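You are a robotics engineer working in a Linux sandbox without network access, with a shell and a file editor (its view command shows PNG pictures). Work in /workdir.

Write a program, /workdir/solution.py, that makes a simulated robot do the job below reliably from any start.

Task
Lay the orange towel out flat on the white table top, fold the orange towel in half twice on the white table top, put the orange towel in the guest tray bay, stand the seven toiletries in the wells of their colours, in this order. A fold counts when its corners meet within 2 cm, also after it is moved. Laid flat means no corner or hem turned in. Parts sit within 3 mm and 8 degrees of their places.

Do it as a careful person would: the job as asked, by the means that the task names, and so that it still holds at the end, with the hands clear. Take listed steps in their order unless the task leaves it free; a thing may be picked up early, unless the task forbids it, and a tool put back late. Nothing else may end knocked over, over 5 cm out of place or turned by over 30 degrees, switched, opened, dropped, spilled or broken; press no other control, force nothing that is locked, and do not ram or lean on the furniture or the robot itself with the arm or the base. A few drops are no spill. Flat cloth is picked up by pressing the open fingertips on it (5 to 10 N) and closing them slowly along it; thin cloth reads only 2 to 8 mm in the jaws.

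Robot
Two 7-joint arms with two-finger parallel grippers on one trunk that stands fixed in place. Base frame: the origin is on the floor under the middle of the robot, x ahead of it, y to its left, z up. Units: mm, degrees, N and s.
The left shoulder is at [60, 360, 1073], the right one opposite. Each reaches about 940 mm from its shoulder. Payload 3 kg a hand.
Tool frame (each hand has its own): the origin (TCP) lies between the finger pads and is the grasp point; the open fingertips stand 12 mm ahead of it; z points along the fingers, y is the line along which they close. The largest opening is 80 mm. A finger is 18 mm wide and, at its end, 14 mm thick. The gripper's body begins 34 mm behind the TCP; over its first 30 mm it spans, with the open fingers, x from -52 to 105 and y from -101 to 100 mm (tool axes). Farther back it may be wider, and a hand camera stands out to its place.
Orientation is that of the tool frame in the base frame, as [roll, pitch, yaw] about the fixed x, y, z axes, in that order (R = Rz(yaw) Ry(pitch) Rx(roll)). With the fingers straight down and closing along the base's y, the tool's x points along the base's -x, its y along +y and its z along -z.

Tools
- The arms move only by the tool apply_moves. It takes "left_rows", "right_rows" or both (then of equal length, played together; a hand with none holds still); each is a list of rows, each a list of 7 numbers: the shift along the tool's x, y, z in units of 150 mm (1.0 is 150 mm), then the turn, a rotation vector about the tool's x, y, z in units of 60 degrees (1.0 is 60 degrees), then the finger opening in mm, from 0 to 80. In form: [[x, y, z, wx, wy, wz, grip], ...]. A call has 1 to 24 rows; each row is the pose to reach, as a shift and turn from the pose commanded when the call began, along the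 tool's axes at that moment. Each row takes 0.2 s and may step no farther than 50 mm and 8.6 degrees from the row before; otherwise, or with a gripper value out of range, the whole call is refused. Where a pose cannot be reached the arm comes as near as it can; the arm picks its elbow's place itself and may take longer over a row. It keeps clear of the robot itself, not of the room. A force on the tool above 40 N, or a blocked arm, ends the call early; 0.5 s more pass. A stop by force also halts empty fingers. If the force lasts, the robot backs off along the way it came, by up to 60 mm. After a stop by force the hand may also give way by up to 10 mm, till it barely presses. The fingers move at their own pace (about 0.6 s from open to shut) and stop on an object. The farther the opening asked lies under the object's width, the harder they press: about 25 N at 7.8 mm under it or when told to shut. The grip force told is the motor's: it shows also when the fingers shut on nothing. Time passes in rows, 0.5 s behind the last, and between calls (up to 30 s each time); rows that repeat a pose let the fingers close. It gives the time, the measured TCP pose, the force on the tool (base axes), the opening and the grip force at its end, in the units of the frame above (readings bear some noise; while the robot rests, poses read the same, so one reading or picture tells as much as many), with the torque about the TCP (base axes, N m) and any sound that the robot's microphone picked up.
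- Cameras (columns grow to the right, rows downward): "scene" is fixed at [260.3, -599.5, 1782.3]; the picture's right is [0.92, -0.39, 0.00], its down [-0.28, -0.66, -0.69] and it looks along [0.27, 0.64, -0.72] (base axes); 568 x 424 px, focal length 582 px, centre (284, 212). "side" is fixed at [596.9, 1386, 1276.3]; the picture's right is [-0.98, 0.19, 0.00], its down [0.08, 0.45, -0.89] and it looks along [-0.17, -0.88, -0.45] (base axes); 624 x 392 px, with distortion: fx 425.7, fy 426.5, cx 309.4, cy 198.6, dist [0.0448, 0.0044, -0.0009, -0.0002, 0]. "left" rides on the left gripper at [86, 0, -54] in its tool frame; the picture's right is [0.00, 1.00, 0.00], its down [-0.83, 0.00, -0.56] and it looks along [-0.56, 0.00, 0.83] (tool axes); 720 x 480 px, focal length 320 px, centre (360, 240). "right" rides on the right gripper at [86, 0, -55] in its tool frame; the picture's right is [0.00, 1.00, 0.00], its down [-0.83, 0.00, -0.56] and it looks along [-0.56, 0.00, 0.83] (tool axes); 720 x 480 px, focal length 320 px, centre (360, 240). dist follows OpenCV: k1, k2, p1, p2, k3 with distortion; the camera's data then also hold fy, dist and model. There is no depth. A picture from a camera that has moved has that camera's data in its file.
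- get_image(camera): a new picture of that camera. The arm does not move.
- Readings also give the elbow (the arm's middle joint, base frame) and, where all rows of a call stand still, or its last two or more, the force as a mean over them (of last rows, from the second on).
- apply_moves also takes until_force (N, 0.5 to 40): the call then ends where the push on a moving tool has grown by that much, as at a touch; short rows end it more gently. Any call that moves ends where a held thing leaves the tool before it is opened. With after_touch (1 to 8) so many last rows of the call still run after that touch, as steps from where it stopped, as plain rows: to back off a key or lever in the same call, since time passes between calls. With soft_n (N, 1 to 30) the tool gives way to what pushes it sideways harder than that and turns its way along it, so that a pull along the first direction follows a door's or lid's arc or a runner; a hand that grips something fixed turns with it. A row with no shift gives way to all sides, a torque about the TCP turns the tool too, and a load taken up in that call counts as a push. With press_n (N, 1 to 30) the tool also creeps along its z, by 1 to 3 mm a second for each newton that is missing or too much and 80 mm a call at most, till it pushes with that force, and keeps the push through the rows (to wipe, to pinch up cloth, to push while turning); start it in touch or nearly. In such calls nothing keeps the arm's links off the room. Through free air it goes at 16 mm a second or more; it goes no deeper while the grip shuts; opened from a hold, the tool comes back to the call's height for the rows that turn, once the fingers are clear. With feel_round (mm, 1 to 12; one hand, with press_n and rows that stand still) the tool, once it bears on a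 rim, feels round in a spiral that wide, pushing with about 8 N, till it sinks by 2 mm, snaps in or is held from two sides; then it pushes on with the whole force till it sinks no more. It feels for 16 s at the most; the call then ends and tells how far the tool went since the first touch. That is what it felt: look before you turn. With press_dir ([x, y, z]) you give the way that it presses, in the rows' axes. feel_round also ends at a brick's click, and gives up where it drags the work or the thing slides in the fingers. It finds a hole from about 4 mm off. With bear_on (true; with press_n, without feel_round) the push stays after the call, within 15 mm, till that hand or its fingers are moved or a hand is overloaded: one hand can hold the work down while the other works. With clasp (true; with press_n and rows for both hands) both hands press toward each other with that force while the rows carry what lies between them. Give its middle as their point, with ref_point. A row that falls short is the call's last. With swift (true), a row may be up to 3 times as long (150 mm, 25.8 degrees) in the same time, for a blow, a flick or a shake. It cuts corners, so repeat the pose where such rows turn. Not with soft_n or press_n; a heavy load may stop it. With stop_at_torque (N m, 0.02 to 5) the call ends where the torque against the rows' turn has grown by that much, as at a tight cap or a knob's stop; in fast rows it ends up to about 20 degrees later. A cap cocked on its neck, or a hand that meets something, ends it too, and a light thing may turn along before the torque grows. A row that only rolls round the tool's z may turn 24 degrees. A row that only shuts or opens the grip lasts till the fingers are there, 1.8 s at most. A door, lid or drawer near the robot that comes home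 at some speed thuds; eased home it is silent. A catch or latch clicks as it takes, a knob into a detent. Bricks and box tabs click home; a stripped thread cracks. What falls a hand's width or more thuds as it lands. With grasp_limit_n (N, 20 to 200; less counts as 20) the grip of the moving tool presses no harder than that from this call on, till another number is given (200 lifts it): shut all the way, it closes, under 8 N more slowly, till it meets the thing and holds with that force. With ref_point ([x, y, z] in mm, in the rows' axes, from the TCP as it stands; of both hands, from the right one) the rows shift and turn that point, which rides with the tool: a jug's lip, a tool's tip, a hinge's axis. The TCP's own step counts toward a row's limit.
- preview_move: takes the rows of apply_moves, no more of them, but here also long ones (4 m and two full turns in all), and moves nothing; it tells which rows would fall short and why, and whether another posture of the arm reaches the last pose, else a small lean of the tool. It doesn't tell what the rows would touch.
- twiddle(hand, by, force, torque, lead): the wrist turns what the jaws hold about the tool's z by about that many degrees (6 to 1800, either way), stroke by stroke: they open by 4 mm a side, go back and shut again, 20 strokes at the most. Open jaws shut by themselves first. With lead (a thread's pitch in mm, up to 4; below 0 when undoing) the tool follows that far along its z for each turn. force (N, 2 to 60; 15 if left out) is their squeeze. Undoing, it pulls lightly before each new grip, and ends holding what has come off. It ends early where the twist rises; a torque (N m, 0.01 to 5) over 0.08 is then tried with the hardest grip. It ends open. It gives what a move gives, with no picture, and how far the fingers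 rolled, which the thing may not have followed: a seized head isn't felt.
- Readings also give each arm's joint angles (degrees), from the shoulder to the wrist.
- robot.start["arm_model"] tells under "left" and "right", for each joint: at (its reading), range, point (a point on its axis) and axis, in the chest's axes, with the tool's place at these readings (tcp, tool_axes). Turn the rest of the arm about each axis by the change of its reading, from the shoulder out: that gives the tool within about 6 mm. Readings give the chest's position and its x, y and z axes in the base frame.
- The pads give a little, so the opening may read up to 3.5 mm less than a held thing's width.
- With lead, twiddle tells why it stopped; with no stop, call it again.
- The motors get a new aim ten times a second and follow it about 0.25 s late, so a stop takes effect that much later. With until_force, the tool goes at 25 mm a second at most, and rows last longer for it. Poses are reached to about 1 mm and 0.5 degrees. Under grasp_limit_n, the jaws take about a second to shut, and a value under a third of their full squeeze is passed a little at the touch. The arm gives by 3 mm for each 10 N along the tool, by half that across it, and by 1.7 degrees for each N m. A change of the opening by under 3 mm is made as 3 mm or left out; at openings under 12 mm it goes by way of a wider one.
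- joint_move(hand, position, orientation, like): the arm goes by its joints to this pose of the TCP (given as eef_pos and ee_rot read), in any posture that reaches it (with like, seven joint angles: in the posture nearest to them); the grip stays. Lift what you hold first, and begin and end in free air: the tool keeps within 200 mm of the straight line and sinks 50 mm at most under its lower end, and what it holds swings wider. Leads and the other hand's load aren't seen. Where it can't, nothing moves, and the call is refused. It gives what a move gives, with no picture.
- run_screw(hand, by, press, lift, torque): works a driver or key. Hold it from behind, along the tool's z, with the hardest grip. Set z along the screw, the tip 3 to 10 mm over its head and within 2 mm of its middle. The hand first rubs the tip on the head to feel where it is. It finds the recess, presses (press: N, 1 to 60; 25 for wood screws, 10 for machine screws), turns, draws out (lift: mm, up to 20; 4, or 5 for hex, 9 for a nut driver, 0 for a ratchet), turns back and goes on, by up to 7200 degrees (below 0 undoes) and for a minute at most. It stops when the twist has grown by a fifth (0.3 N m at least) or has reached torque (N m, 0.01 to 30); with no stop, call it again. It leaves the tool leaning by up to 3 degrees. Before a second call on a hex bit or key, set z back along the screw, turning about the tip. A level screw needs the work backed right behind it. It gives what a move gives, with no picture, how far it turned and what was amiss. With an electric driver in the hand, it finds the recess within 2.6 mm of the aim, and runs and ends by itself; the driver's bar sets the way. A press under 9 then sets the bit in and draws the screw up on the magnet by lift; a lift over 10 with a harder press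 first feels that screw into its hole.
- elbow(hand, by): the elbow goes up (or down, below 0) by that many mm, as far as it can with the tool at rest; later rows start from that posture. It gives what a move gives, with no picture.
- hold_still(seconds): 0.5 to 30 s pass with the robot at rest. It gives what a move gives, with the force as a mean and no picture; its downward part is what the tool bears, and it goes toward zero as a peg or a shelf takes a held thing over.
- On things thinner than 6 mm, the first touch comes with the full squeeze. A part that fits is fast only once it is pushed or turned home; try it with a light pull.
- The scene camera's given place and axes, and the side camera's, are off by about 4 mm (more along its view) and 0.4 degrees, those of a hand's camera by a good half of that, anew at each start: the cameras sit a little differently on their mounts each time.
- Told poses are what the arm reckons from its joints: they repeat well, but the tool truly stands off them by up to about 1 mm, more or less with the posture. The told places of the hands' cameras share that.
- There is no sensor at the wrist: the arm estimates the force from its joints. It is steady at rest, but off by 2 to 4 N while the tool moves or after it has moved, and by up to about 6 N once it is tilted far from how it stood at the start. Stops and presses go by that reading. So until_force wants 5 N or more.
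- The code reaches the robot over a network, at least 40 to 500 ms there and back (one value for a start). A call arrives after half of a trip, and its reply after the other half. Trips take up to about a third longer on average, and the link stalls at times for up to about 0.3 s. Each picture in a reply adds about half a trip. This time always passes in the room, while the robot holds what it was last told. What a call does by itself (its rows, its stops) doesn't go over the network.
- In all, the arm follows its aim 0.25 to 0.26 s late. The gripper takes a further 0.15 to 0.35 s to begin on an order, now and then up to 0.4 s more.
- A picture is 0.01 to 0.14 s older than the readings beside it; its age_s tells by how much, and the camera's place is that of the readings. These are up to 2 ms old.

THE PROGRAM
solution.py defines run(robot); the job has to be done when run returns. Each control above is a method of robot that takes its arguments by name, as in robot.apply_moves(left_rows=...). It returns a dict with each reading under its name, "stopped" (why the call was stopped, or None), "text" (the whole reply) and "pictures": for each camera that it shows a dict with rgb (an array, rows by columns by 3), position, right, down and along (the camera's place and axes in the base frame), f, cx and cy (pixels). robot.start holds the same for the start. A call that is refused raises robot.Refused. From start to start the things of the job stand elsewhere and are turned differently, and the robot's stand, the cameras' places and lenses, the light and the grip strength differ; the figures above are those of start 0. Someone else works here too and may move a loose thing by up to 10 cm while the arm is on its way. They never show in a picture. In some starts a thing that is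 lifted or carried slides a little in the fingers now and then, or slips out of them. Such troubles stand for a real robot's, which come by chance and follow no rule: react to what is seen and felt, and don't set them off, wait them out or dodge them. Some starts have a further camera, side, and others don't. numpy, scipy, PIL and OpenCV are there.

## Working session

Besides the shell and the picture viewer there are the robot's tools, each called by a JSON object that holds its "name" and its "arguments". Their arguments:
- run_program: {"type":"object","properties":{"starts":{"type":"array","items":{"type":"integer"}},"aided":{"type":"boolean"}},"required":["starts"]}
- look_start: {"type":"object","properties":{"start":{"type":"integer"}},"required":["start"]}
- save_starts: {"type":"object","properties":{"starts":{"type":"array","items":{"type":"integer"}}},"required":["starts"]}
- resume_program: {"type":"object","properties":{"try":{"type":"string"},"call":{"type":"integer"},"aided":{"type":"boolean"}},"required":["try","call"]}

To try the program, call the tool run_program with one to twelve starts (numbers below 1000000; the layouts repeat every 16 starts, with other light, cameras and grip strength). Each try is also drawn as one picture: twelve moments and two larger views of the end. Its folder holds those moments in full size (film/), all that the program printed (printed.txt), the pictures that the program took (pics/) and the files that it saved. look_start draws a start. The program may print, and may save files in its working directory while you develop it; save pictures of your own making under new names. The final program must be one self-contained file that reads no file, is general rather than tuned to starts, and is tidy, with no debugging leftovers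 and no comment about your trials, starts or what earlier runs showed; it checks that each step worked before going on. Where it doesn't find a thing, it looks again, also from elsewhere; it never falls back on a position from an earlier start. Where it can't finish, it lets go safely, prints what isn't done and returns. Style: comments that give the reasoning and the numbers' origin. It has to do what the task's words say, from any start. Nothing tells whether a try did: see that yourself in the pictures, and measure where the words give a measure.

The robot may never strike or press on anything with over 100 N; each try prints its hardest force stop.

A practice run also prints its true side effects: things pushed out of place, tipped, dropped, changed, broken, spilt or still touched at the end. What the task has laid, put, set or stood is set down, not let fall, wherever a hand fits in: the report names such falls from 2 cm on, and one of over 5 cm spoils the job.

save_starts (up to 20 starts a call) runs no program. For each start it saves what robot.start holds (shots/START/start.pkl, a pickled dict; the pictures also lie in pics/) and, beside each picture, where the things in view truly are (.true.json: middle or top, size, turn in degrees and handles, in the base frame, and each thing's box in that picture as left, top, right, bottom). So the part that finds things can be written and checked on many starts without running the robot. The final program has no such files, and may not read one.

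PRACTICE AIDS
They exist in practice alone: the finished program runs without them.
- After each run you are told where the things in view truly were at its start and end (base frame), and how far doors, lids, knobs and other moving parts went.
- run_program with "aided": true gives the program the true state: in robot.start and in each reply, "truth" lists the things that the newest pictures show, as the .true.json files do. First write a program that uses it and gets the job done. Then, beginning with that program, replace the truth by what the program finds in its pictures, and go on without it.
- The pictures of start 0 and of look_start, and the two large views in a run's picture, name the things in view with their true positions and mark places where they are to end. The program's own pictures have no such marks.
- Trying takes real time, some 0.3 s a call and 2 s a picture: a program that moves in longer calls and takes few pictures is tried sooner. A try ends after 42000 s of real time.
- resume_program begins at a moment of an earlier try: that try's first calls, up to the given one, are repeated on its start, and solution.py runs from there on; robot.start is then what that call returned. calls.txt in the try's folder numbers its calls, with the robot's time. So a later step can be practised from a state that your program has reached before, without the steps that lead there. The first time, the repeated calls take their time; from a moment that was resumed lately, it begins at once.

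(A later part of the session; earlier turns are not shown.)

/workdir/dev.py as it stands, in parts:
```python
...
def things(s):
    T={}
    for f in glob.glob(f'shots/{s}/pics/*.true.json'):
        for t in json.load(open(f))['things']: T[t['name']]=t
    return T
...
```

```bash
cd /workdir && cat p/c_room.py p/t_dev.py p/t_bottles.py build.sh dev.py
```

```text
# ---------------------------------------------------------------- the room

# The hand behind its fingers as boxes in the tool frame: body, the box on its back, camera, wrist.
HAND_BOXES = [((-32, 32), (-102, 102), (-105, -34)), ((-53, -30), (-40, 40), (-100, -34)),
              ((30, 120), (-24, 24), (-100, -40)), ((-55, 55), (-55, 55), (-270, -100))]
WALL_FITTINGS = 75.     # how far the rail and the hand towel on it stand out from the wall


def hand_corners(pose):
    """The corners of each of the hand's boxes, fingers last."""
    return np.array([box_corners(box) for box in HAND_BOXES + finger_boxes(pose[6])]) @ axes(pose).T + pose[:3]


class Room:
    """What is known of the table, the tray and the bottles, kept up to date from the pictures."""

    def __init__(self, arms):
        self.arms = arms
        self.loose = {}         # name -> (foot, axis) of the bottles that are not in their wells
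        self.cloth = np.zeros((0, 3))       # points on the towel while it is on the table
        self.bay_top = Tray.FLOOR
        self.upset = set()      # names of the bottles that may have fallen over
        self.mirages = []       # places where a closer look showed no lying bottle after all
        self.seated = set()     # names of the bottles that are in their wells
        self.tray = self.near = self.far = self.left = self.right = None
        self.bare_wall = np.array([])       # values of y at which nothing hangs on the wall

    def survey(self):
        """Finds the tray, the table's edges and the bottles."""
        arms, pictures = self.arms, []
        for x, y, height in ((420, 280, 480), (480, 200, 520), (400, 480, 520)):
            arms.move({hand: [arms.viewpoint((x, y * SIDE[hand]), height, 12)] * 2 for hand in HANDS})
            pictures += [arms.picture(hand) for hand in HANDS]
            self.tray = next(filter(None, map(Tray.find, pictures)), None)
            if self.tray is None:
                continue
            # The search for each edge starts on the table, just outside the tray.
            low, high = self.tray.outline().min(0), self.tray.outline().max(0)
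            self.near = table_edge(pictures, 0, self.tray.centre[0], -1, (high[1] + 30, high[1] + 600))
            self.left = table_edge(pictures, 1, high[1] + 50, 1, (low[0], high[0] + 200))
            self.right = table_edge(pictures, 1, low[1] - 25, -1, (low[0], high[0] + 200))
            if None not in (self.near, self.left, self.right):
                break
        else:
            raise Trouble('the tray or the edges of the table were not found')
        pictures += self.scan()
        self.far = table_edge(pictures, 0, high[0] + 50, 1, (self.right + 30, self.left - 30))
        if self.far is None:
            raise Trouble('the far edge of the table was not found')
        arms.free_x = self.far - 230
        # The hand towel hangs down to about the bottles' caps; where it isn't seen to be absent, it counts as there.
        ys = np.arange(self.right - 100, self.left + 100, 10.)
        strip = grid(ys, TABLE + np.arange(100, 160., 10), self.far - WALL_FITTINGS + 10)[..., [2, 0, 1]]
        seen = sum(p.sample(p.clear, strip).sum(1) for p in pictures)
        blue = sum(p.sample(p.clear * p.colour('pale blue'), strip).sum(1) for p in pictures)
        self.bare_wall = ys[ndimage.binary_erosion((seen > 1.5) & (blue < .25 * seen), iterations=3)]

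    def find_tray(self):
        """Looks for the tray again, where it was and then round about."""
        for shift in ((0, 0), (0, -120), (0, 120), (100, 0)):
            x, y = self.tray.centre + shift
            tray = Tray.find(self.arms.look('right' if y < 60 else 'left', (max(x - 110, 380), y), 480, 12))
            if tray is not None:
                self.tray = tray
                return
        raise Trouble('the tray was not found')

    def scan(self):
        """Looks along the table for the bottles, from more places while one is in doubt. Returns the pictures."""
        pictures, best = [], {}
        x = min(self.near + 215, 560)
        views = [(x, self.right + along, 330, 35) for along in (170, 390, 610)]
        views += [(x - 70, self.right + along, 400, 8) for along in (230, 520)]
        views += [(x + 50, self.right + along, 300, 25) for along in (500, 280, 80)] + [(x - 20, self.right + 850, 420, 20)]
        for x, y, height, pitch in views:
            if len(pictures) >= 3 and all(name in best and best[name][2] > .65 for name in BOTTLES.keys() - self.seated):
                break
            pictures.append(self.arms.look('right' if y < 60 else 'left', (x, y), height, pitch))
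            for name, sighting in self.sightings(pictures[-1]).items():
                best[name] = max(sighting, best.get(name, sighting), key=SCORE)
        # A place known from close by is better than a sighting from afar, unless the bottle has moved.
        for name, (foot, axis, score) in best.items():
            if name not in self.loose or score > .65 and norm(foot - self.loose[name][0]) > 20:
                self.loose[name] = foot, axis
        return pictures

    def floor(self, xy):
        """The height of what a bottle would rest on: table, tray, or the towel in the bay."""
        uv = self.tray.local(xy)
        in_bay = np.all(np.abs(uv - Tray.BAY) < Tray.BAY_HALF, axis=-1)
        return np.where(in_bay, self.bay_top, np.where(np.all(np.abs(uv) < Tray.HALF, axis=-1), Tray.RIM, TABLE))

    def places(self, step, margin=10):
        """A grid of points on the table and the tray."""
        far = self.far or self.near + 700
        xy = grid(np.arange(self.near + margin, far - margin, step), np.arange(self.right + margin, self.left - margin, step), 0)
        return raised(xy[..., :2], self.floor(xy[..., :2]))

    def free_spots(self, near):
        """Places on the table with room for the hand all round, the nearest first."""
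        spots = self.places(30, 90).reshape(-1, 3)
        spots = spots[np.any(np.abs(self.tray.local(spots[:, :2])) > Tray.HALF + 60, axis=1) & (spots[:, 0] < self.far - 170)]
        crowd = np.linalg.norm(spots[:, None, :2] - self.obstacles()[::5, :2], axis=-1).min(1)
        return spots[np.argsort(np.linalg.norm(spots[:, :2] - near, axis=1) + 8 * np.maximum(110 - crowd, 0))]

    def unhidden(self, picture):
        """A mask that leaves out the seated bottles."""
        mask = np.ones_like(picture.clear)
        for name in self.seated:
            picture.cover(mask, BOTTLES[name].body(self.tray.seat(name)), 2)
        return mask

    def sightings(self, picture):
        """Name -> (foot, axis, score) of the loose bottles that the picture shows, standing or lying."""
        places, found, ignore = self.places(3).reshape(-1, 3), {}, self.unhidden(picture)
        for index in range(7):
            picture.cover(ignore, self.tray.patch(index).reshape(-1, 3), 0)
        for name in sorted(BOTTLES.keys() - self.seated, key='white'.__eq__):   # white last: labels are white too
            bottle = BOTTLES[name]
            best = bottle.find(picture, places, UP, ignore)
            if best[2] < .64 and name in self.upset:
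                real = np.all([np.linalg.norm(places - place, axis=1) > 60 for place in self.mirages + [0]], axis=0)
                best = max(best, bottle.find_lying(picture, places[real], ignore), key=SCORE)
            if best[2] > (.54 if best[1][2] > .5 else .48):
                found[name] = best
                picture.cover(ignore, bottle.body(*best[:2]), 0)
        return found

    def confirm(self, picture, name, ways=(1,)):
        """Corrects the places of the bottles from a close picture, which must show the named one."""
        foot, axis = self.loose.pop(name)
        standing = {n: seen[:2] for n, seen in self.sightings(picture).items() if seen[2] > .62 and seen[1][2] > .5}
        self.loose.update(standing)
        if axis[2] < .5 and name not in standing:
            *place, score = BOTTLES[name].fit_lying(picture, foot, axis, ways)
            log('   lying', *place, score)
            if score > .45:
                self.loose[name] = tuple(place)
                return
            self.mirages.append(foot + axis * BOTTLES[name].height / 2)
        if axis[2] < .5 or name not in standing:
            raise Trouble(f'the {name} bottle is not where it was')

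    def check_wells(self):
        """Finds out which bottles stand in their wells, from beside the row, where a wrong height would show."""
        spot = self.tray.point([0, Tray.WELL + 85])
        picture = self.arms.look('right', spot, 320, 0, easy_yaw('right', spot, self.tray.angle + 90))
        tray = self.tray.refined(picture, 6, ignore=self.unhidden(picture))
        if tray.match < .35:
            raise Trouble('the tray is not where it was')
        self.tray, self.seated = tray, set()
        for name, bottle in BOTTLES.items():
            seat = tray.seat(name)
            feet = grid(*(seat[:2, None] + np.arange(-12, 13, 2.)), seat[2]).reshape(-1, 3)
            foot, _, score = bottle.find(picture, feet, span=(WELL_DEPTH + 10, 99))
            log('   well', name, foot - seat, score)
            if score > .4 and norm(foot - seat) < 4:
                self.seated.add(name)
                self.loose.pop(name, None)

    def obstacles(self, without=None):
        """Points on all the bottles but one, on the tray's rim and on the towel."""
        bodies = [BOTTLES[name].body(*place) for name, place in self.loose.items() if name != without]
        bodies += [BOTTLES[name].body(self.tray.seat(name)) for name in self.seated]
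        corners = self.tray.point((Tray.HALF - 4) * [[1, 1], [1, -1], [-1, -1], [-1, 1]])
        rim = raised(np.linspace(corners, np.roll(corners, 1, axis=0), 25).reshape(-1, 2), Tray.RIM)
        return np.vstack(bodies + [rim, self.cloth])

    def clearance(self, pose, obstacles):
        """The least distance of the hand from the obstacles, the wall, the tray and, but for the fingers, the table."""
        turn, boxes = axes(pose), np.array(HAND_BOXES + finger_boxes(pose[6]), float)
        local = ((obstacles - pose[:3]) @ turn)[:, None]
        outside = np.maximum(boxes[..., 0] - local, local - boxes[..., 1])
        gap = np.min(np.linalg.norm(np.maximum(outside, 0), axis=-1) + np.minimum(outside.max(-1), 0))
        corners = hand_corners(pose)
        x, y, z = corners.reshape(-1, 3).T
        wall = self.far - x - np.where(z > TABLE + 280, WALL_FITTINGS, 8)
        # The hand towel hangs free, so it may be brushed where a bottle stands right under it.
        hung = (z > TABLE + 85) & (np.abs(y[:, None] - np.append(self.bare_wall, np.inf)).min(1) > 6)
        soft = np.where(hung, (self.far - x - WALL_FITTINGS + 28) / 2, np.inf)
        body = corners[:len(HAND_BOXES)].reshape(-1, 3)
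        over_tray = np.all(np.abs(self.tray.local(body[:, :2])) < Tray.HALF + 25, axis=1)
        height = body[:, 2] - np.where(over_tray, max(Tray.RIM, self.bay_top), TABLE)
        return min(gap, wall.min(), soft.min(), height.min())

# ---- development only
import time, traceback
np.set_printoptions(precision=1, suppress=True, linewidth=250)
LOG = open('log.txt', 'w')
def log(*a): print(*[round(x, 2) if isinstance(x, float) else x for x in a], file=LOG, flush=True)
class Spy:
    def __init__(s, robot): s.r = robot; s.n = 0; s.truth = {t['name']: t for t in robot.start.get('truth', [])}; s.Refused = robot.Refused; s.start = robot.start
    def __getattr__(s, name):
        def call(**k):
            t = time.time(); r = getattr(s.r, name)(**k); s.n += 1
            hs = [h for h in HANDS if (h + '_rows' in k or k.get('hand') == h) and h + '_eef_pos' in r]
            o = [f'[{s.n}] {name[:5]} {time.time() - t:.0f}s t={r.get("time")}', {a: b for a, b in k.items() if 'rows' not in a and 'dir' not in a} or '']
            for h in hs: o += [h[0].upper(), np.array(r[h + '_eef_pos']), np.array(r[h + '_ee_rot']).round(), 'F', np.array(r[h + '_ft_force']), 'gap', r[h + '_finger_gap'], np.round(r[h + '_joint angles']).astype(int)]
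            log(*o, (r.get('stopped') or '').split(';')[0][11:])
            for t in r.get('truth', []):
                old = s.truth.get(t['name']); s.truth[t['name']] = t
                if t['name'] == 'orange towel':
                    if old is None or old['own_corners'] != t['own_corners']: log('     TRUTH', np.array(t['own_corners']).astype(int).tolist(), t['lies_open'], t['top_z'])
                elif old and 'centre' in old and 'centre' in t and 'towel' not in t['name'] and 'pyjama' not in t['name'] and norm(np.subtract(old['centre'], t['centre'])) > 1.5: log('     TRUTH', t['name'], t['centre'], t.get('tilt'))
            return r
        return call
def report(room):
    T = room.arms.robot.truth
    log('edges', room.near, room.far, room.right, room.left, 'tray', room.tray.centre, room.tray.angle, 'bare', room.bare_wall[[0, -1]] if len(room.bare_wall) else None, room.bare_wall[np.nonzero(np.diff(room.bare_wall) > 11)[0][:, None] + [0, 1]])
    for n, (xy, ax) in room.loose.items():
        t = [v for k, v in T.items() if k.startswith(n) and 'table' not in k]
        log('   ', n, xy, ax, xy[:2] - t[0]['centre'][:2] if t else '')
def run(robot):
    arms = Arms(Spy(robot)); room = Room(arms)
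    try:
        room.survey(); report(room)
        Stocker(room).run()
        arms.look('right', room.tray.point([0, -118]), 330)
    except Exception as e:
        log(traceback.format_exc()); print('FAIL', repr(e))
#!/bin/bash
cd /workdir; cat p/a_arms.py p/b_see.py p/c_room.py p/e_bottles.py $(ls p/d_*.py 2>/dev/null) p/t_dev.py $1 > solution.py; python3 -m pyflakes solution.py 2>/dev/null; python3 -c "import ast;ast.parse(open('solution.py').read())"
import json,cv2,numpy as np,pickle,glob,os
def load(f):
    d=json.load(open(f[:-4]+'.json')); d={k:(np.array(v) if isinstance(v,list) else v) for k,v in d.items()}
    d['rgb']=cv2.imread(f)[:,:,::-1].copy(); return d
def things(s):
    T={}
    for f in glob.glob(f'shots/{s}/pics/*.true.json'):
        for t in json.load(open(f))['things']: T[t['name']]=t
    return T
def proj(p,X):
    d=np.asarray(X,float)-p['position']; z=d@p['along']
    return np.stack([p['cx']+p['f']*(d@p['right'])/z,p['cy']+p['f']*(d@p['down'])/z],-1)
def ortho(p,x0,x1,y0,y1,z=743,s=1.):
    X,Y=np.meshgrid(np.arange(x0,x1,s),np.arange(y0,y1,s),indexing='ij')
    uv=proj(p,np.stack([X,Y,np.full(X.shape,z)],-1)).astype(np.float32)-.5
    return cv2.remap(p['rgb'],uv[...,0],uv[...,1],cv2.INTER_CUBIC)
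def pic_of(run,call):
    import re
    calls=[int(m.group(1)) for m in re.finditer(r'^\[(\d+)\] get_i',open(run+'/log.txt').read(),re.M)]
    pics=[f for f in sorted(glob.glob(run+'/pics/*.png'),key=lambda f:int(os.path.basename(f).split('_')[0])) if not os.path.basename(f).startswith('000')]
    return pics[len(pics)-len(calls)+calls.index(call)]
```

```bash
cd /workdir && cat p/e_bottles.py
```

```text
# ---------------------------------------------------------------- standing the bottles in their wells

PITCHES = (0, 12, -15, 22, -25, 30)     # of the hand, at which its camera sees a held bottle's foot
STEEP_PITCHES = (-35, -45, -55)         # good enough for moving a bottle to an easier spot
LYING_PITCH = 20        # the most at which the camera still clears the table when the TCP is at a lying bottle
SKIM = 22               # a carried bottle's height over what is under it: room to slide a little, but no long fall


class Stocker:
    """Stands the toiletries in their wells."""

    def __init__(self, room):
        self.room, self.arms = room, room.arms
        self.hand = self.bottle = self.pitch = None     # bottle is None unless one is in the fingers
        self.hang = self.width = 0.     # from the TCP to the held bottle's foot, and between the fingers
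        self.efforts = {}

    # ---- choosing poses

    @staticmethod
    def hold_height(bottle):
        """The pads take the body at its shoulder, so that the hand, 34 higher, clears the seated neighbours."""
        return 44 if bottle.shoulder == bottle.height else max(bottle.shoulder - 6, 58)

    def above(self, pose, by, grip=None):
        """The pose raised; near the wall, a hand that leans toward it also backs off along its fingers."""
        pose = lifted(pose, by, grip)
        if pose[0] > self.arms.free_x:
            pose[0] -= by * max(np.tan(np.radians(pose[4])), 0)
        return pose

    def best_pose(self, hand, bottle, point, pitch, spare, obstacles, yaws=None, hang=0):
        """(cost, pose) of the best yaw for holding a bottle at a point; `spare` is the opening beyond its width."""
        best, middle = (np.inf, None), middle_yaw(hand, point)
        for yaw in wrap(np.arange(0, 360, 10.) if yaws is None else np.array(yaws), middle):
            pose = pitched(point, yaw, pitch, 2 * bottle.radius + spare)
            cost = abs(wrap(yaw)) / 30          # the wrist is most at ease with the camera on the robot's side
            way = [self.above(pose, by) for by in (0, 30, 60, 95)]
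            if cost >= best[0] or abs(yaw - middle) > 145 or not all(in_reach(hand, p) for p in way):
                continue
            room = min(self.room.clearance(p, obstacles) for p in way)
            cost += 2 * max(.7 * spare - room, 0)
            if hang:        # nothing should stand between the camera and the foot when it is over its well
                foot = point - (hang - WELL_DEPTH - 10) * UP
                sight = point + axes(pose) @ CAMERA - foot
                share = np.clip((obstacles - foot) @ sight / (sight @ sight), 0, 1)
                cost += max(13 - np.linalg.norm(obstacles - foot - np.outer(share, sight), axis=1).min(), 0)
            if room > 2 and cost < best[0]:
                best = cost, pose
        return best

    def take_pose(self, hand, name, pitch):
        room, bottle = self.room, BOTTLES[name]
        foot, axis = room.loose[name]
        if axis[2] > .5:
            return self.best_pose(hand, bottle, foot + self.hold_height(bottle) * UP, pitch, 20, room.obstacles(name))
        # A lying bottle is held just under its shoulder, and high enough for the fingertips to clear the floor.
        # If it is only to be laid elsewhere, it may be held either way round, and near its foot too.
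        only_moved = pitch != LYING_PITCH
        points = [foot + along * axis + max(16.5 - bottle.radius, 0) * UP for along in (bottle.shoulder - 10, 16)[:1 + only_moved]]
        yaws = (bearing(-axis), bearing(axis))[:1 + only_moved]
        return min((self.best_pose(hand, bottle, point, pitch, 16, room.obstacles(name), yaws) for point in points),
                   key=operator.itemgetter(0))

    def put_pose(self, hand, name, pitch, obstacles):
        hang = self.hold_height(BOTTLES[name])
        return self.best_pose(hand, BOTTLES[name], self.room.tray.seat(name) + hang * UP, pitch, 10, obstacles, hang=hang)

    def effort(self, name, seated):
        """How awkward it is to reach this bottle's well between the seated ones."""
        tray = self.room.tray
        near = frozenset(n for n in seated if abs(tray.order.index(n) - tray.order.index(name)) < 3)
        if (name, near) not in self.efforts:
            bodies = np.vstack([BOTTLES[n].body(tray.seat(n)) for n in near] + [np.zeros(3)])
            self.efforts[name, near] = min(100, *(abs(pitch) / 2 + self.put_pose(hand, name, pitch, bodies)[0]
                                                  for pitch in PITCHES for hand in HANDS))
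        return self.efforts[name, near]

    def harm(self, name):
        """How much this bottle, once seated, would be in the way at the empty wells."""
        seated = self.room.seated
        return sum(max(self.effort(other, seated | {name}) - self.effort(other, seated) - 6, 0)
                   for other in BOTTLES.keys() - seated - {name})

    def choose(self, handicaps):
        """(name, hand, pitch) of the standing bottle that is easiest to take straight to its well, or None."""
        room, best = self.room, (np.inf, None)
        harms = {name: self.harm(name) for name in BOTTLES.keys() - room.seated}
        names = [name for name, (_, axis) in room.loose.items() if axis[2] > .5 and harms[name] == min(harms.values())]
        for pitch, name, hand in itertools.product(PITCHES, names, HANDS):
            across = abs(room.loose[name][0][1] - SHOULDER[hand][1]) + abs(room.tray.well(name)[1] - SHOULDER[hand][1])
            cost = abs(pitch) / 2 + across / 100 + handicaps[name, hand, pitch]
            if handicaps[name, hand, pitch] >= 20:
                continue
            if cost < best[0]:
                cost += self.take_pose(hand, name, pitch)[0]
            if cost < best[0]:
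                cost += self.put_pose(hand, name, pitch, room.obstacles(name))[0]
            if cost < best[0]:
                best = cost, (name, hand, pitch)
        return best[1]

    # ---- moving

    def travel(self, hand, pose):
        """Up, across and down to a pose, drawing back from the wall while the hand turns."""
        arms = self.arms
        arms.unwind(hand)
        arms.make_room(hand, pose)
        over = self.above(pose, max(TRAVEL - pose[2], 0))
        turned = over.copy()
        turned[0] = min(over[0], arms.free_x)
        if not in_reach(hand, turned):
            turned[4:6] = least_lean(hand, turned)
        self.carry(hand, *arms.withdrawn(hand), turned, over, pose, pose)

    def carry(self, hand, *way, **options):
        arms, bottle = self.arms, self.bottle
        if arms.go(hand, *way, least_gap=bottle and self.width - 3, **options) != 'slipped':
            return
        self.width, self.hang = arms.gap(hand), bottle.height + 8
        if self.width < bottle.cap:     # otherwise the fingers have caught it again by its cap
            self.room.upset.add(bottle.name)
            self.let_go(80)
        raise Trouble('a bottle slipped in the fingers')

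    def low_way(self, goal):
        """Poses that take the held bottle to the goal round the other things rather than high over them."""
        arms, room, start = self.arms, self.room, self.arms.pose[self.hand]
        # How low hand and bottle reach within each distance of the TCP, whatever their yaw.
        corners = hand_corners(lifted(start, 0, 2 * self.bottle.radius)) - start[:3]
        shape = np.linspace(corners[:, :, None], corners[:, None], 6).reshape(-1, 3)
        shape = np.vstack([shape, [self.bottle.radius, 0, -self.hang]])
        distances = np.arange(0, 330., 5)
        lowest = np.array([shape[np.hypot(*shape[:, :2].T) + 14 > d, 2].min(initial=500) for d in distances])
        places = room.places(12, 0)
        xy, floor = places[..., :2].reshape(-1, 2), places[..., 2].ravel()
        things = np.vstack([room.obstacles(), raised(xy, np.maximum(floor, Tray.RIM))[floor > TABLE]])
        height = np.full(len(xy), TABLE + self.hang)
        for thing in things:
            height = np.maximum(height, thing[2] - np.interp(np.hypot(*(xy - thing[:2]).T), distances, lowest))
        # Height costs; so do the limits of the arm's reach, and places where a fallen bottle would be hard to get.
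        reach = np.linalg.norm(xy - SHOULDER[self.hand][:2], axis=1)
        cramped = np.maximum(np.abs(reach - 540) - 230 + 3.6 * abs(self.pitch), 0)     # 3.6: the wrist's shift per degree
        space = np.minimum.reduce([spatial.cKDTree(things[:, :2]).query(xy)[0], xy[:, 0] - room.near,
                                   xy[:, 1] - room.right, room.left - xy[:, 1], room.far - 100 - xy[:, 0]])
        cost = 1 + (height - TABLE - self.hang) / 20 + np.maximum(80 - space, 0) / 25 + cramped / 8
        pairs = spatial.cKDTree(xy).query_pairs(28, output_type='ndarray').T
        graph = sparse.coo_matrix((cost[pairs].sum(0) * np.linalg.norm(xy[pairs[0]] - xy[pairs[1]], axis=1), pairs),
                                  shape=(len(xy),) * 2)
        back = self.above(start, 60)
        first, last = (np.linalg.norm(xy - pose[:2], axis=1).argmin() for pose in (back, goal))
        toward = sparse.csgraph.dijkstra(graph, False, last, True)[1]
        path = [first]
        while path[-1] != last:
            path.append(toward[path[-1]])
        path = [first] + path + [last]
        zs = ndimage.maximum_filter1d(height[path], 3) + SKIM
        points = raised(np.vstack([start[:2], xy[path[1:-1]], goal[:2]]), zs)
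        # The hand turns along the way, but not beside the wall or where the arm is cramped.
        turning = np.cumsum((points[:, 0] < arms.free_x + 25) / (1 + cramped[path]) + 1e-6)
        yaws = start[3] + (goal[3] - start[3]) * (turning - turning[0]) / (turning[-1] - turning[0])
        return [pitched(point, yaw, self.pitch, 0) for point, yaw in zip(points, yaws)] + [lifted(goal, zs[-1] - goal[2])]

    def bring(self, goal):
        self.arms.make_room(self.hand, goal)
        way = self.low_way(lifted(goal, 0, 0))
        self.carry(self.hand, *way, way[-1], step=28)

    def take(self, name, hand, pitch):
        arms, room, bottle = self.arms, self.room, BOTTLES[name]
        take = self.take_pose(hand, name, pitch)[1]
        for _ in range(5):
            if take is None:
                raise Trouble(f'no clear way to grasp the {name} bottle')
            rise = room.floor(take[:2]) + 120 - take[2]     # the fingertips stay 20 over the tallest bottle
            self.travel(hand, self.above(take, rise, 80))
            room.confirm(arms.picture(hand), name)
            planned, take = take, self.take_pose(hand, name, pitch)[1]
            if take is None or norm(take[:3] - planned[:3]) > 12 or abs(take[3] - planned[3]) > 35:
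                continue
            arms.go(hand, *[self.above(take, rise)] * 2)
            if not arms.go(hand, self.above(take, 25), take, step=10, until_force=6):
                break
            arms.go(hand, self.above(take, rise), step=20)
        else:
            raise Trouble(f'the {name} bottle keeps moving')
        arms.go(hand, dict(grip=0))
        foot, axis = room.loose.pop(name)
        self.hand, self.bottle, self.pitch = hand, bottle, pitch
        self.hang, self.width = (arms.measured(hand)[:3] - foot) @ axis, arms.gap(hand)
        if abs(self.width - 2 * bottle.radius + 1) > 3.5:
            room.upset.add(name)
            self.let_go()
            raise Trouble(f'the fingers missed the {name} bottle')
        return axis

    def let_go(self, opening=None):
        opening, self.bottle = opening or 2 * self.bottle.radius + 10, None
        self.arms.sync(self.hand)
        here = self.arms.pose[self.hand]
        self.arms.go(self.hand, lifted(here, 1), lifted(here, 1, opening))
        self.arms.go(self.hand, *[self.above(here, by, opening) for by in (1, 15, 50, 90)], step=25)

    def lower(self, pose, step=3):
        """Goes down to a pose or till the bottle touches; returns how much higher the hand stayed."""
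        self.carry(self.hand, lifted(pose, 0, 0), step=step, until_force=5)
        return self.arms.measured(self.hand)[2] - pose[2]

    # ---- the wells

    def foot_offset(self, play=2.5):
        """How far the held bottle's foot must go to be over its well; also corrects the tray's place.

        A foot that has slid down looks like one that is nearer to the camera, so only `play` of that is believed.
        """
        arms, room, bottle = self.arms, self.room, self.bottle
        picture, expected = arms.picture(self.hand), arms.measured(self.hand)[:3] - self.hang * UP
        foot, match = bottle.held_foot(picture, expected)
        ignore = room.unhidden(picture)
        picture.cover(ignore, np.vstack([bottle.body(foot), bottle.body(expected + 30 * UP)]), 3)
        foot = expected + unit(foot - expected) * min(norm(foot - expected), play)
        tray = room.tray.refined(picture, 8, bottle.name, ignore)
        log('   foot', foot - expected, match, 'well', tray.well(bottle.name), tray.well(bottle.name) - room.tray.well(bottle.name), tray.match)
        if tray.match < .3 or match < .25:
            raise Trouble('the tray has been moved, or the bottle hangs askew')
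        if tray.match > .5:
            room.tray.centre += tray.well(bottle.name) - room.tray.well(bottle.name)
        return room.tray.well(bottle.name) - foot[:2]

    def insert(self):
        """Lowers the held bottle into its well, which has only 1 mm of play all round."""
        arms, room, hand, name = self.arms, self.room, self.hand, self.bottle.name
        put = self.put_pose(hand, name, self.pitch, room.obstacles())[1]
        if put is None:
            raise Trouble(f'no clear way to the {name} well')
        put[2], put[6] = Tray.FLOOR + self.hang, 0
        self.bring(put)
        if arms.pose[hand][2] > put[2] + WELL_DEPTH + 25:     # the well must be seen before going down between bottles
            self.foot_offset()
            put[:2] = room.tray.well(name)
        doubts, play = 0, 2.5
        for hop in [np.zeros(2)] * 3 + list(ring(1.4, 4)) + list(ring(2.4, 6)):
            # The foot's edge is told from the well's best when it is about 14 over the rim.
            short = self.lower(lifted(put, WELL_DEPTH + 14), 5) + WELL_DEPTH + 14
            if short < WELL_DEPTH + 17:
                self.carry(hand, lifted(put, WELL_DEPTH + 14))
                put[:2] += self.foot_offset(play) + hop
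                self.carry(hand, *[lifted(put, WELL_DEPTH + 14)] * 2)
                short = self.lower(put)
            if 7 < short < 15:      # cocked in the well's mouth: rock it
                self.carry(hand, *[arms.pose[hand] + [*shift, 0, 0, 0, 0, 0] for shift in (*ring(1.5, 6), (0, 0))])
                short = self.lower(put)
            log('   short', short)
            # The bottle may have slid in the fingers; a depth that repeats is the well's floor.
            doubts += short < 15
            if short < 7 or doubts > 1:
                self.let_go()
                room.seated.add(name)
                return
            if short > 15:          # on the rim, which tells how low the foot truly hangs
                self.hang, play = self.hang + short - WELL_DEPTH, 10
                put[2] = Tray.FLOOR + self.hang
            self.carry(hand, lifted(arms.pose[hand], 8), lifted(put, WELL_DEPTH + 14))
        raise Trouble(f'the {name} bottle did not go into its well')

    # ---- the table

    def set_down(self):
        """Stands the held bottle on a free spot of the table."""
        room, bottle = self.room, self.bottle
        for spot in room.free_spots(self.arms.pose[self.hand][:2]):
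            cost, pose = self.best_pose(self.hand, bottle, spot + self.hang * UP, self.pitch, 20, room.obstacles())
            if cost < 8:
                self.bring(pose)
                self.lower(lifted(pose, -26))
                self.let_go()
                room.loose[bottle.name] = spot, UP
                return
        raise Trouble('no free spot for a bottle')

    def shift(self, names):
        """Moves one of these standing bottles to a free spot; returns its name."""
        for pitch, name, hand in itertools.product(PITCHES + STEEP_PITCHES, names, HANDS):
            if self.take_pose(hand, name, pitch)[0] < 25:
                self.take(name, hand, pitch)
                self.set_down()
                return name
        raise Trouble('no bottle can be grasped')

    def stand_up(self, name):
        """Stands a lying bottle on its foot; if it lies awkwardly for that, lays it handier for the next time."""
        arms, room, bottle = self.arms, self.room, BOTTLES[name]
        middle = room.loose[name][0] + room.loose[name][1] * bottle.height / 2
        hands = sorted(HANDS, key=lambda hand: abs(middle[1] - SHOULDER[hand][1]))
        # Cap and foot are told apart best from straight above.
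        room.confirm(arms.look(hands[0], middle[:2], 250), name, (1, -1))
        for pitch, hand in itertools.product((LYING_PITCH, 0, -20, -40), hands):
            if self.take_pose(hand, name, pitch)[1] is not None:
                break
        else:
            raise Trouble(f'the lying {name} bottle cannot be grasped')
        axis = self.take(name, hand, pitch)
        held = arms.pose[hand]
        if pitch == LYING_PITCH:
            # A quarter turn about the closing line; the squat jar rights itself from less, and the hand needs that room.
            height, pitch = self.hang + 2, pitch - (86 if self.hang > 45 else 70)
            yaws = (-90, 90, -110, 110, -70, 70)
        else:
            height = held[2] - room.floor(held[:2])
            yaws = np.array([-90, 90]) + bearing(axis) - held[3]
        self.carry(hand, self.above(held, 20), self.above(held, 110), step=25)
        for spot in room.free_spots(held[:2])[:60]:
            pose = self.best_pose(hand, bottle, spot + height * UP, pitch, 16, room.obstacles(), yaws)[1]
            if pose is None:
                continue
            way = [pitched(spot + 140 * UP, pose[3], self.pitch, 0), lifted(pose, 140 - height, 0), lifted(pose, 15, 0)]
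            if arms.can_follow(hand, *arms.withdrawn(hand), *way, pose):
                arms.make_room(hand, spot)
                self.carry(hand, *arms.withdrawn(hand), *way, step=30)
                break
        else:
            pose = held
            self.carry(hand, self.above(held, 15), step=25)
        self.lower(lifted(pose, -10))
        self.let_go(2 * bottle.radius + 16)

    def recover(self):
        """After a step has failed: puts down what is held, and makes sure of the tray and of what is in it."""
        if self.bottle:
            self.set_down()
        try:
            self.room.check_wells()
        except Trouble:
            self.room.find_tray()
            self.room.check_wells()

    def run(self):
        room, shifted, handicaps, failed = self.room, set(), collections.Counter(), False
        for _ in range(30):
            choice = None
            try:
                if failed:
                    self.recover()
                    failed = False
                if len(room.seated) == len(BOTTLES):
                    room.check_wells()
                    if len(room.seated) == len(BOTTLES):
                        return
                if BOTTLES.keys() - room.seated - room.loose.keys():
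                    room.scan()
                choice = self.choose(handicaps)
                lying = [name for name, (_, axis) in room.loose.items() if axis[2] < .5]
                log('choice', choice, lying)
                if choice:
                    self.take(*choice)
                    self.insert()
                elif lying:
                    choice = min(lying, key=handicaps.__getitem__)
                    self.stand_up(choice)
                elif room.loose.keys() - shifted:
                    shifted.add(self.shift(room.loose.keys() - shifted))
                else:
                    room.upset, room.mirages, room.loose = set(BOTTLES), [], {}
                    room.check_wells()
                    shifted.clear()
                    handicaps.clear()
            except Trouble as trouble:
                log('TROUBLE', trouble)
                failed = True
                handicaps[choice] += 7
        raise Trouble('not every toiletry stands in its well')
```

```bash
cd /workdir && ls src; cat src/see0.py; cat src/exp2.py; cat src/exp3.py
```

```text
base0.py
base1.py
exp1.py
exp2.py
exp3.py
runR.py
runR2.py
runX.py
runX2.py
runY.py
see0.py

from scipy import ndimage as ndi
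def project(p, X):
    d = np.asarray(X, float) - p['position']; z = np.maximum(d @ p['along'], 1e-3)
    return np.stack([p['cx'] + p['f'] * (d @ p['right']) / z, p['cy'] + p['f'] * (d @ p['down']) / z], -1)
def balanced(p):
    im = p['rgb'].astype(np.float32); s = im[::4, ::4].reshape(-1, 3)
    v = s.max(1); sat = 1 - s.min(1) / (v + 1)
    w = np.median(s[(sat < .25) & (v >= np.percentile(v[sat < .25], 50))], 0)
    return im / w
class Top:
    def __init__(s, p, box, z=743.):
        s.o = np.array([box[0], box[2]], float)
        X, Y = np.meshgrid(np.arange(box[0], box[1], 1.), np.arange(box[2], box[3], 1.), indexing='ij')
        uv = project(p, np.stack([X, Y, np.full(X.shape, z)], -1)).astype(np.float32) - .5
        s.im = cv2.remap(balanced(p).astype(np.float32), uv[..., 0], uv[..., 1], cv2.INTER_LINEAR)
        hsv = cv2.cvtColor(cv2.GaussianBlur(s.im, (0, 0), .8), cv2.COLOR_RGB2HSV)
        m = ((hsv[..., 0] > 10) & (hsv[..., 0] < 29) & (hsv[..., 1] > .3)).astype(np.uint8)
        m = cv2.morphologyEx(m, cv2.MORPH_OPEN, np.ones((3, 3)))
        lab, n = ndi.label(m); s.mask = ndi.binary_fill_holes(lab == 1 + np.argmax(np.bincount(lab.ravel())[1:]))
        c = max(cv2.findContours(s.mask.astype(np.uint8), cv2.RETR_EXTERNAL, cv2.CHAIN_APPROX_NONE)[0], key=len)[:, 0, ::-1].astype(float)
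        c = ndi.gaussian_filter1d(c, 1.2, axis=0, mode='wrap'); c = np.vstack([c, c[:1]])
        if np.sum(c[:-1, 0] * c[1:, 1] - c[1:, 0] * c[:-1, 1]) < 0: c = c[::-1]
        t = np.r_[0, np.cumsum(np.linalg.norm(np.diff(c, axis=0), axis=1))]; q = np.arange(0, t[-1], 1.)
        s.c = np.stack([np.interp(q, t, c[:, 0]), np.interp(q, t, c[:, 1])], 1) + s.o
        s.area = s.mask.sum(); s.centre = np.argwhere(s.mask).mean(0) + s.o
    def corners(s, arm=35):
        c = s.c; n = len(c); a = np.roll(c, arm, 0) - c; b = np.roll(c, -arm, 0) - c
        an = np.degrees(np.arctan2(b[:, 0] * a[:, 1] - b[:, 1] * a[:, 0], (a * b).sum(1))) % 360
        out = []
        for i in np.nonzero((an == ndi.minimum_filter1d(an, 41, mode='wrap')) & (an < 135))[0]:
            ua, ub = unit(a[i]), unit(b[i])
            out.append(dict(i=i, p=c[i], angle=an[i], u=unit(ua + ub), ua=ua, ub=ub))
        return out
    def edge(s, p, q):
        """share of the line p-q along which a step in brightness runs"""
        L = np.linalg.norm(q - p); u = (q - p) / L; nn = np.array([-u[1], u[0]])
        t = np.arange(20, L - 20, 1.); o = np.arange(-30, 31, 1.)
        P = (p + t[:, None, None] * u + o[None, :, None] * nn - s.o).astype(np.float32)
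        g = np.log(cv2.remap(s.im[..., 0] + s.im[..., 2], P[..., 1], P[..., 0], cv2.INTER_LINEAR) + .02)
        g = np.abs(ndi.gaussian_filter(g, (5, 1.2), order=(0, 1)))
        acc = np.zeros(len(o)); 
        for row in np.minimum(g[::4] / .03, 1): acc = ndi.maximum_filter1d(acc, 3) + row
        return acc.max() / len(g[::4])
    def draw(s, name, pts=()):
        im = np.ascontiguousarray(np.clip(s.im * 200, 0, 255).astype(np.uint8)[..., ::-1])
        for k in s.corners():
            v = tuple((k['p'] - s.o)[::-1].astype(int).tolist()); cv2.circle(im, v, 6, (0, 255, 0), 1); cv2.putText(im, '%.0f' % k['angle'], v, 0, .5, (255, 0, 0))
        for q in pts: cv2.circle(im, tuple((np.array(q[:2]) - s.o)[::-1].astype(int).tolist()), 2, (255, 0, 255), -1)
        cv2.imwrite(name, im)

def hem(b, spots, w=50., z=755.5, n=7):
    b.move({h: [dict(z=max(b.P[h][2], z + 70)), dict(xy=q, z=z + 70, yaw=yaw, g=w), dict(z=z + 35), dict(z=z + 15), dict(z=z + 7), dict(z=z + 3), dict(z=z + 1)] for h, (q, yaw) in spots.items()})
    for h in spots: b.move({h: [dict(g=g) for g in (w, w, 0, 0)]}, press_n=n)
def look(b, h, x, y, H=400., yaw=0.):
    P = np.array([0, 0, 0, yaw, *(-34 * dirv(yaw)), 80]); P[:3] = np.array([x, y, 740 + H]) - axes(P) @ [86, 0, -54]
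    b.go(h, dict(z=max(b.P[h][2], 850)), P)
    return b.pic(h)
def view(b, h, x, y, tx, ty, name, H=430):
    r = look(b, h, x, y, H)
    T = Top(r['pictures'][h], (tx - 330, tx + 150, ty - 430, ty + 588))
    T.truth = np.array(truth(r)['own_corners'])
    T.draw(name + '.png', T.truth)
    print(name, T.area, [(k['p'].round().tolist(), round(k['angle'])) for k in T.corners()])
    return T
def hem_spots(A, B, inward, side=22, inset=12):
    """A left corner, B right corner"""
    e = unit(A - B); n = np.array([e[1], -e[0]]); n = n if n @ inward > 0 else -n
    return {'left': (A - side * e + inset * n, wrap(ang(-e), -90)), 'right': (B + side * e + inset * n, wrap(ang(e), 90))}
def park(b): b.go('right', dict(z=max(b.P['right'][2], 880)), dict(xy=(400, -100), z=1000, yaw=60))
def corners(b, cam='left'):
    return np.array(truth(b.pic(cam))['own_corners'])[:, :2].astype(float)
def tip_pose(e, u, yaw, g, th, dz=0):
    """inner fingertip's inner edge at e (3D); u: from outside into the packet"""
    s, c = np.sin(np.radians(th)), np.cos(np.radians(th))
    return np.array([*(e[:2] - (12 * s + g / 2 * c) * u), e[2] + 12 * c - g / 2 * s + dz, yaw, *(th * u), g])
```

```bash
cd /workdir && cat src/exp1.py; echo ------; cat src/runX2.py; echo -----; ls runs | head -80; ls v | head -50
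```

```text
import itertools
def wrap(a, mid=0.): return (a - mid + 180) % 360 - 180 + mid
def pose_for(h, p, yaw):
    d = np.array(p, float) - SH[h]; az = ang(d)
    for tilt in sorted(range(-40, 61, 2), key=abs):
        R = down(yaw, tilt, az); w = d - 207 * R[:, 2]
        u = w - (w @ R[:, 2]) * R[:, 2]
        if 235 < np.linalg.norm(w - 88 * unit(u)) < 700: break
    return R
def yaw_for(h, p, yaw):
    az = ang(np.array(p[:2]) - SH[h][:2]); mid = az + (-30 if h == 'left' else 30)
    return min((wrap(yaw, mid), wrap(yaw + 180, mid)), key=lambda y: abs(y - mid))
def pinch2(b, h, q, yaw, w=40., z=755.5, n=7, R=None):
    R = pose_for(h, [q[0], q[1], z], yaw) if R is None else R
    b.go(h, ([q[0], q[1], z + 70], R, w), ([q[0], q[1], z + 8], R, w), ([q[0], q[1], z + 1], R, w))
    b.play({h: [(b.p[h], b.R[h], g) for g in (w, w, w, 0, 0)]}, press_n=n)
def view(b, h, x, y, tx, ty, name, H=430):
    r = look(b, h, x, y, H)
    T = Top(r['pictures'][h], (tx - 330, tx + 150, ty - 130, ty + 588))
    T.draw(name + '.png', truth(r)['own_corners'])
    print(name, T.area, [(k['p'].round().tolist(), round(k['angle'])) for k in T.corners()])
    return T
------
def run(robot):
    b = Bot(robot)
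    h = 'right'
    b.go(h, dict(xy=(556, 230), z=1040), dict(xy=(500, 100), z=1060, yaw=100), dict(yaw=0), step=30)
    P = np.array([0, 0, 0, -90, 0, -56, 80.]); P[:3] = np.array([500, 290, 1030]) - axes(P) @ [86, 0, -54]
    b.go('left', dict(xy=(500, 450), z=P[2], yaw=-90, lean=(0, -56)), P)
    b.pic('left')
    b.go('left', dict(xy=(450, 500), z=1000, yaw=0))
    bx, by = 440, -218 - (X0 - 556)
    b.go(h, dict(xy=(bx + 100, by), z=1070, yaw=90), step=30)
    b.pic('right')
    u = np.array([1., 0]); e = np.array([bx - 112 + IN, by, 746 + 22.])
    th = lambda g: np.degrees(np.arcsin(DIFF / (max(g, GMIN) + 14)))
    P = tip_pose(e, u, 90, 13, th(20)); P[6] = 0
    b.go(h, dict(xy=(bx + 135, by), z=965), dict(xy=(bx + 100, by), z=925), dict(xy=(bx - 25, by), z=810), P, step=20)
    b.pic('right')
    b.go(h, *[tip_pose(e, u, 90, g, th(g)) for g in np.linspace(20, 68, 6)]); b.pic('right')
    b.go(h, dict(z=810), dict(z=860))
    r = look(b, h, bx + 30, by, 280)
    b.call('hold_still', seconds=.5)
-----
002_start8
003_start8
004_start1
004_start5
004_start8
005_start5
006_start5
007_start5
008_start5
009_start5
010_start5
011_start5
012_start5
013_start5
014_start5
015_start5
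016_start5
017_start5
018_start5
019_start5
020_start5
021_start5
022_start5
023_start5
024_start16
024_start17
024_start18
024_start19
024_start20
024_start21
024_start22
024_start23
024_start24
024_start25
024_start26
024_start27
025_start32
025_start37
025_start38
026_start32
026_start33
026_start34
026_start35
026_start36
026_start37
026_start38
026_start39
026_start40
026_start41
026_start42
026_start43
027_start32
027_start33
027_start34
027_start35
027_start36
027_start37
027_start38
027_start39
027_start40
027_start41
027_start42
027_start43
028_start36
028_start37
028_start39
028_start40
028_start41
028_start42
028_start43
029_start37
029_start40
029_start41
029_start44
029_start45
029_start46
029_start47
030_start42
031_start41
a.png
a.txt
d026.pkl
left.jpg
low.txt
m.jpg
right.jpg
scene0.jpg
scene1.jpg
t_1_012_right.png
t_1_026_left.png
t_5_012_right.png
t_5_026_left.png
t_8_012_right.png
t_8_026_left.png
```

```bash
cd /workdir && cat mont.py; ls shots; python3 - <<'E'
from dev import *
for s in range(16):
    T=things(s)
    t=T['orange towel']; print(s,np.array(t['own_corners']).astype(int).tolist(),t['top_z'])
print({k:v for k,v in t.items()})
E
```

```text
import sys,cv2,numpy as np,glob,os
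# usage: mont.py out cols width files...
out,cols,w=sys.argv[1],int(sys.argv[2]),int(sys.argv[3])
fs=[]
for a in sys.argv[4:]: fs+=sorted(glob.glob(a))
ims=[]
for f in fs:
    im=cv2.imread(f); h=int(round(im.shape[0]*w/im.shape[1])); im=cv2.resize(im,(w,h),interpolation=cv2.INTER_AREA if w<im.shape[1] else cv2.INTER_CUBIC)
    p=f.split('/'); lab=(p[1][:3]+'s'+p[1].split('start')[-1]+' ' if p[0]=='runs' else '')+os.path.basename(f)[:-4]
    cv2.putText(im,lab,(3,14),0,0.5,(0,0,0),3); cv2.putText(im,lab,(3,14),0,0.5,(0,255,255),1); ims.append(im)
rows=[]
for i in range(0,len(ims),cols):
    r=ims[i:i+cols]; H=max(x.shape[0] for x in r)
    r=[np.pad(x,((0,H-x.shape[0]),(0,0),(0,0))) for x in r]+[np.zeros((H,w,3),np.uint8)]*(cols-len(r))
    rows.append(np.hstack(r))
cv2.imwrite(out,np.vstack(rows),[cv2.IMWRITE_JPEG_QUALITY,90]); print(len(fs),np.vstack(rows).shape)
0
1
10
11
12
13
14
15
2
3
4
5
6
7
8
9
0 [[431, 429, 743], [515, 356, 743], [553, 605, 744], [407, 439, 764]] 824.0
1 [[526, 19, 743], [616, -50, 744], [628, 205, 744], [507, 12, 760]] 817.0
2 [[437, 98, 743], [525, 34, 745], [534, 290, 744], [413, 103, 769]] 823.0
3 [[472, 92, 743], [566, 33, 743], [570, 287, 744], [370, 145, 743]] 813.0
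4 [[492, 69, 743], [594, 17, 743], [601, 267, 744], [427, 85, 743]] 809.0
5 [[428, 78, 743], [514, -4, 743], [567, 233, 743], [391, 96, 743]] 819.0
6 [[503, 119, 743], [579, 35, 743], [664, 288, 744], [428, 244, 744]] 797.0
7 [[567, 91, 743], [654, 28, 746], [674, 274, 744], [499, 113, 747]] 816.0
8 [[402, 111, 743], [507, 34, 743], [617, 247, 743], [377, 255, 744]] 800.0
9 [[444, 150, 743], [528, 68, 743], [594, 318, 744], [397, 205, 769]] 799.0
10 [[625, 47, 743], [682, -41, 744], [805, 195, 744], [581, 97, 763]] 808.0
11 [[443, 102, 743], [538, 50, 747], [512, 310, 744], [312, 180, 744]] 797.0
12 [[493, 35, 743], [581, -29, 745], [590, 216, 744], [442, 21, 763]] 813.0
13 [[392, 23, 743], [488, -34, 743], [490, 213, 743], [302, 36, 743]] 798.0
14 [[398, 102, 743], [449, 6, 746], [574, 244, 744], [373, 146, 753]] 821.0
15 [[517, 164, 743], [573, 72, 743], [686, 300, 744], [466, 198, 757]] 802.0
{'name': 'orange towel', 'centre': [579.0, 184.0, 762.0], 'corners': [[487.0, 260.0, 778.0], [540.0, 76.0, 744.0], [651.0, 103.0, 759.0], [686.0, 300.0, 744.0]], 'top_z': 802.0, 'own_corners': [[517.0, 164.0, 743.0], [573.0, 72.0, 743.0], [686.0, 300.0, 744.0], [466.0, 198.0, 757.0]], 'lies_open': 0.27, 'box': [211, 60, 417, 276]}
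```

```bash
cd /workdir && ls runs/004_start5 runs/007_start5 runs/009_start5 runs/010_start5 runs/004_start1 runs/004_start8; python3 mont.py v/m.jpg 4 480 shots/{0,1,2,3,4,5,6,7,8,9,10,11,12,13,14,15}/pics/*scene.png
```

```text
runs/004_start1:
calls.txt
film
film.png
pics
printed.txt
solution.py

runs/004_start5:
calls.txt
film
film.png
pics
printed.txt
solution.py

runs/004_start8:
calls.txt
film
film.png
pics
printed.txt
solution.py

runs/007_start5:
a.png
b.png
calls.txt
film
film.png
pics
printed.txt
solution.py

runs/009_start5:
a.png
calls.txt
film
film.png
pics
printed.txt
solution.py

runs/010_start5:
a.png
b.png
calls.txt
film
film.png
pics
printed.txt
solution.py
16 (1432, 1920, 3)
```

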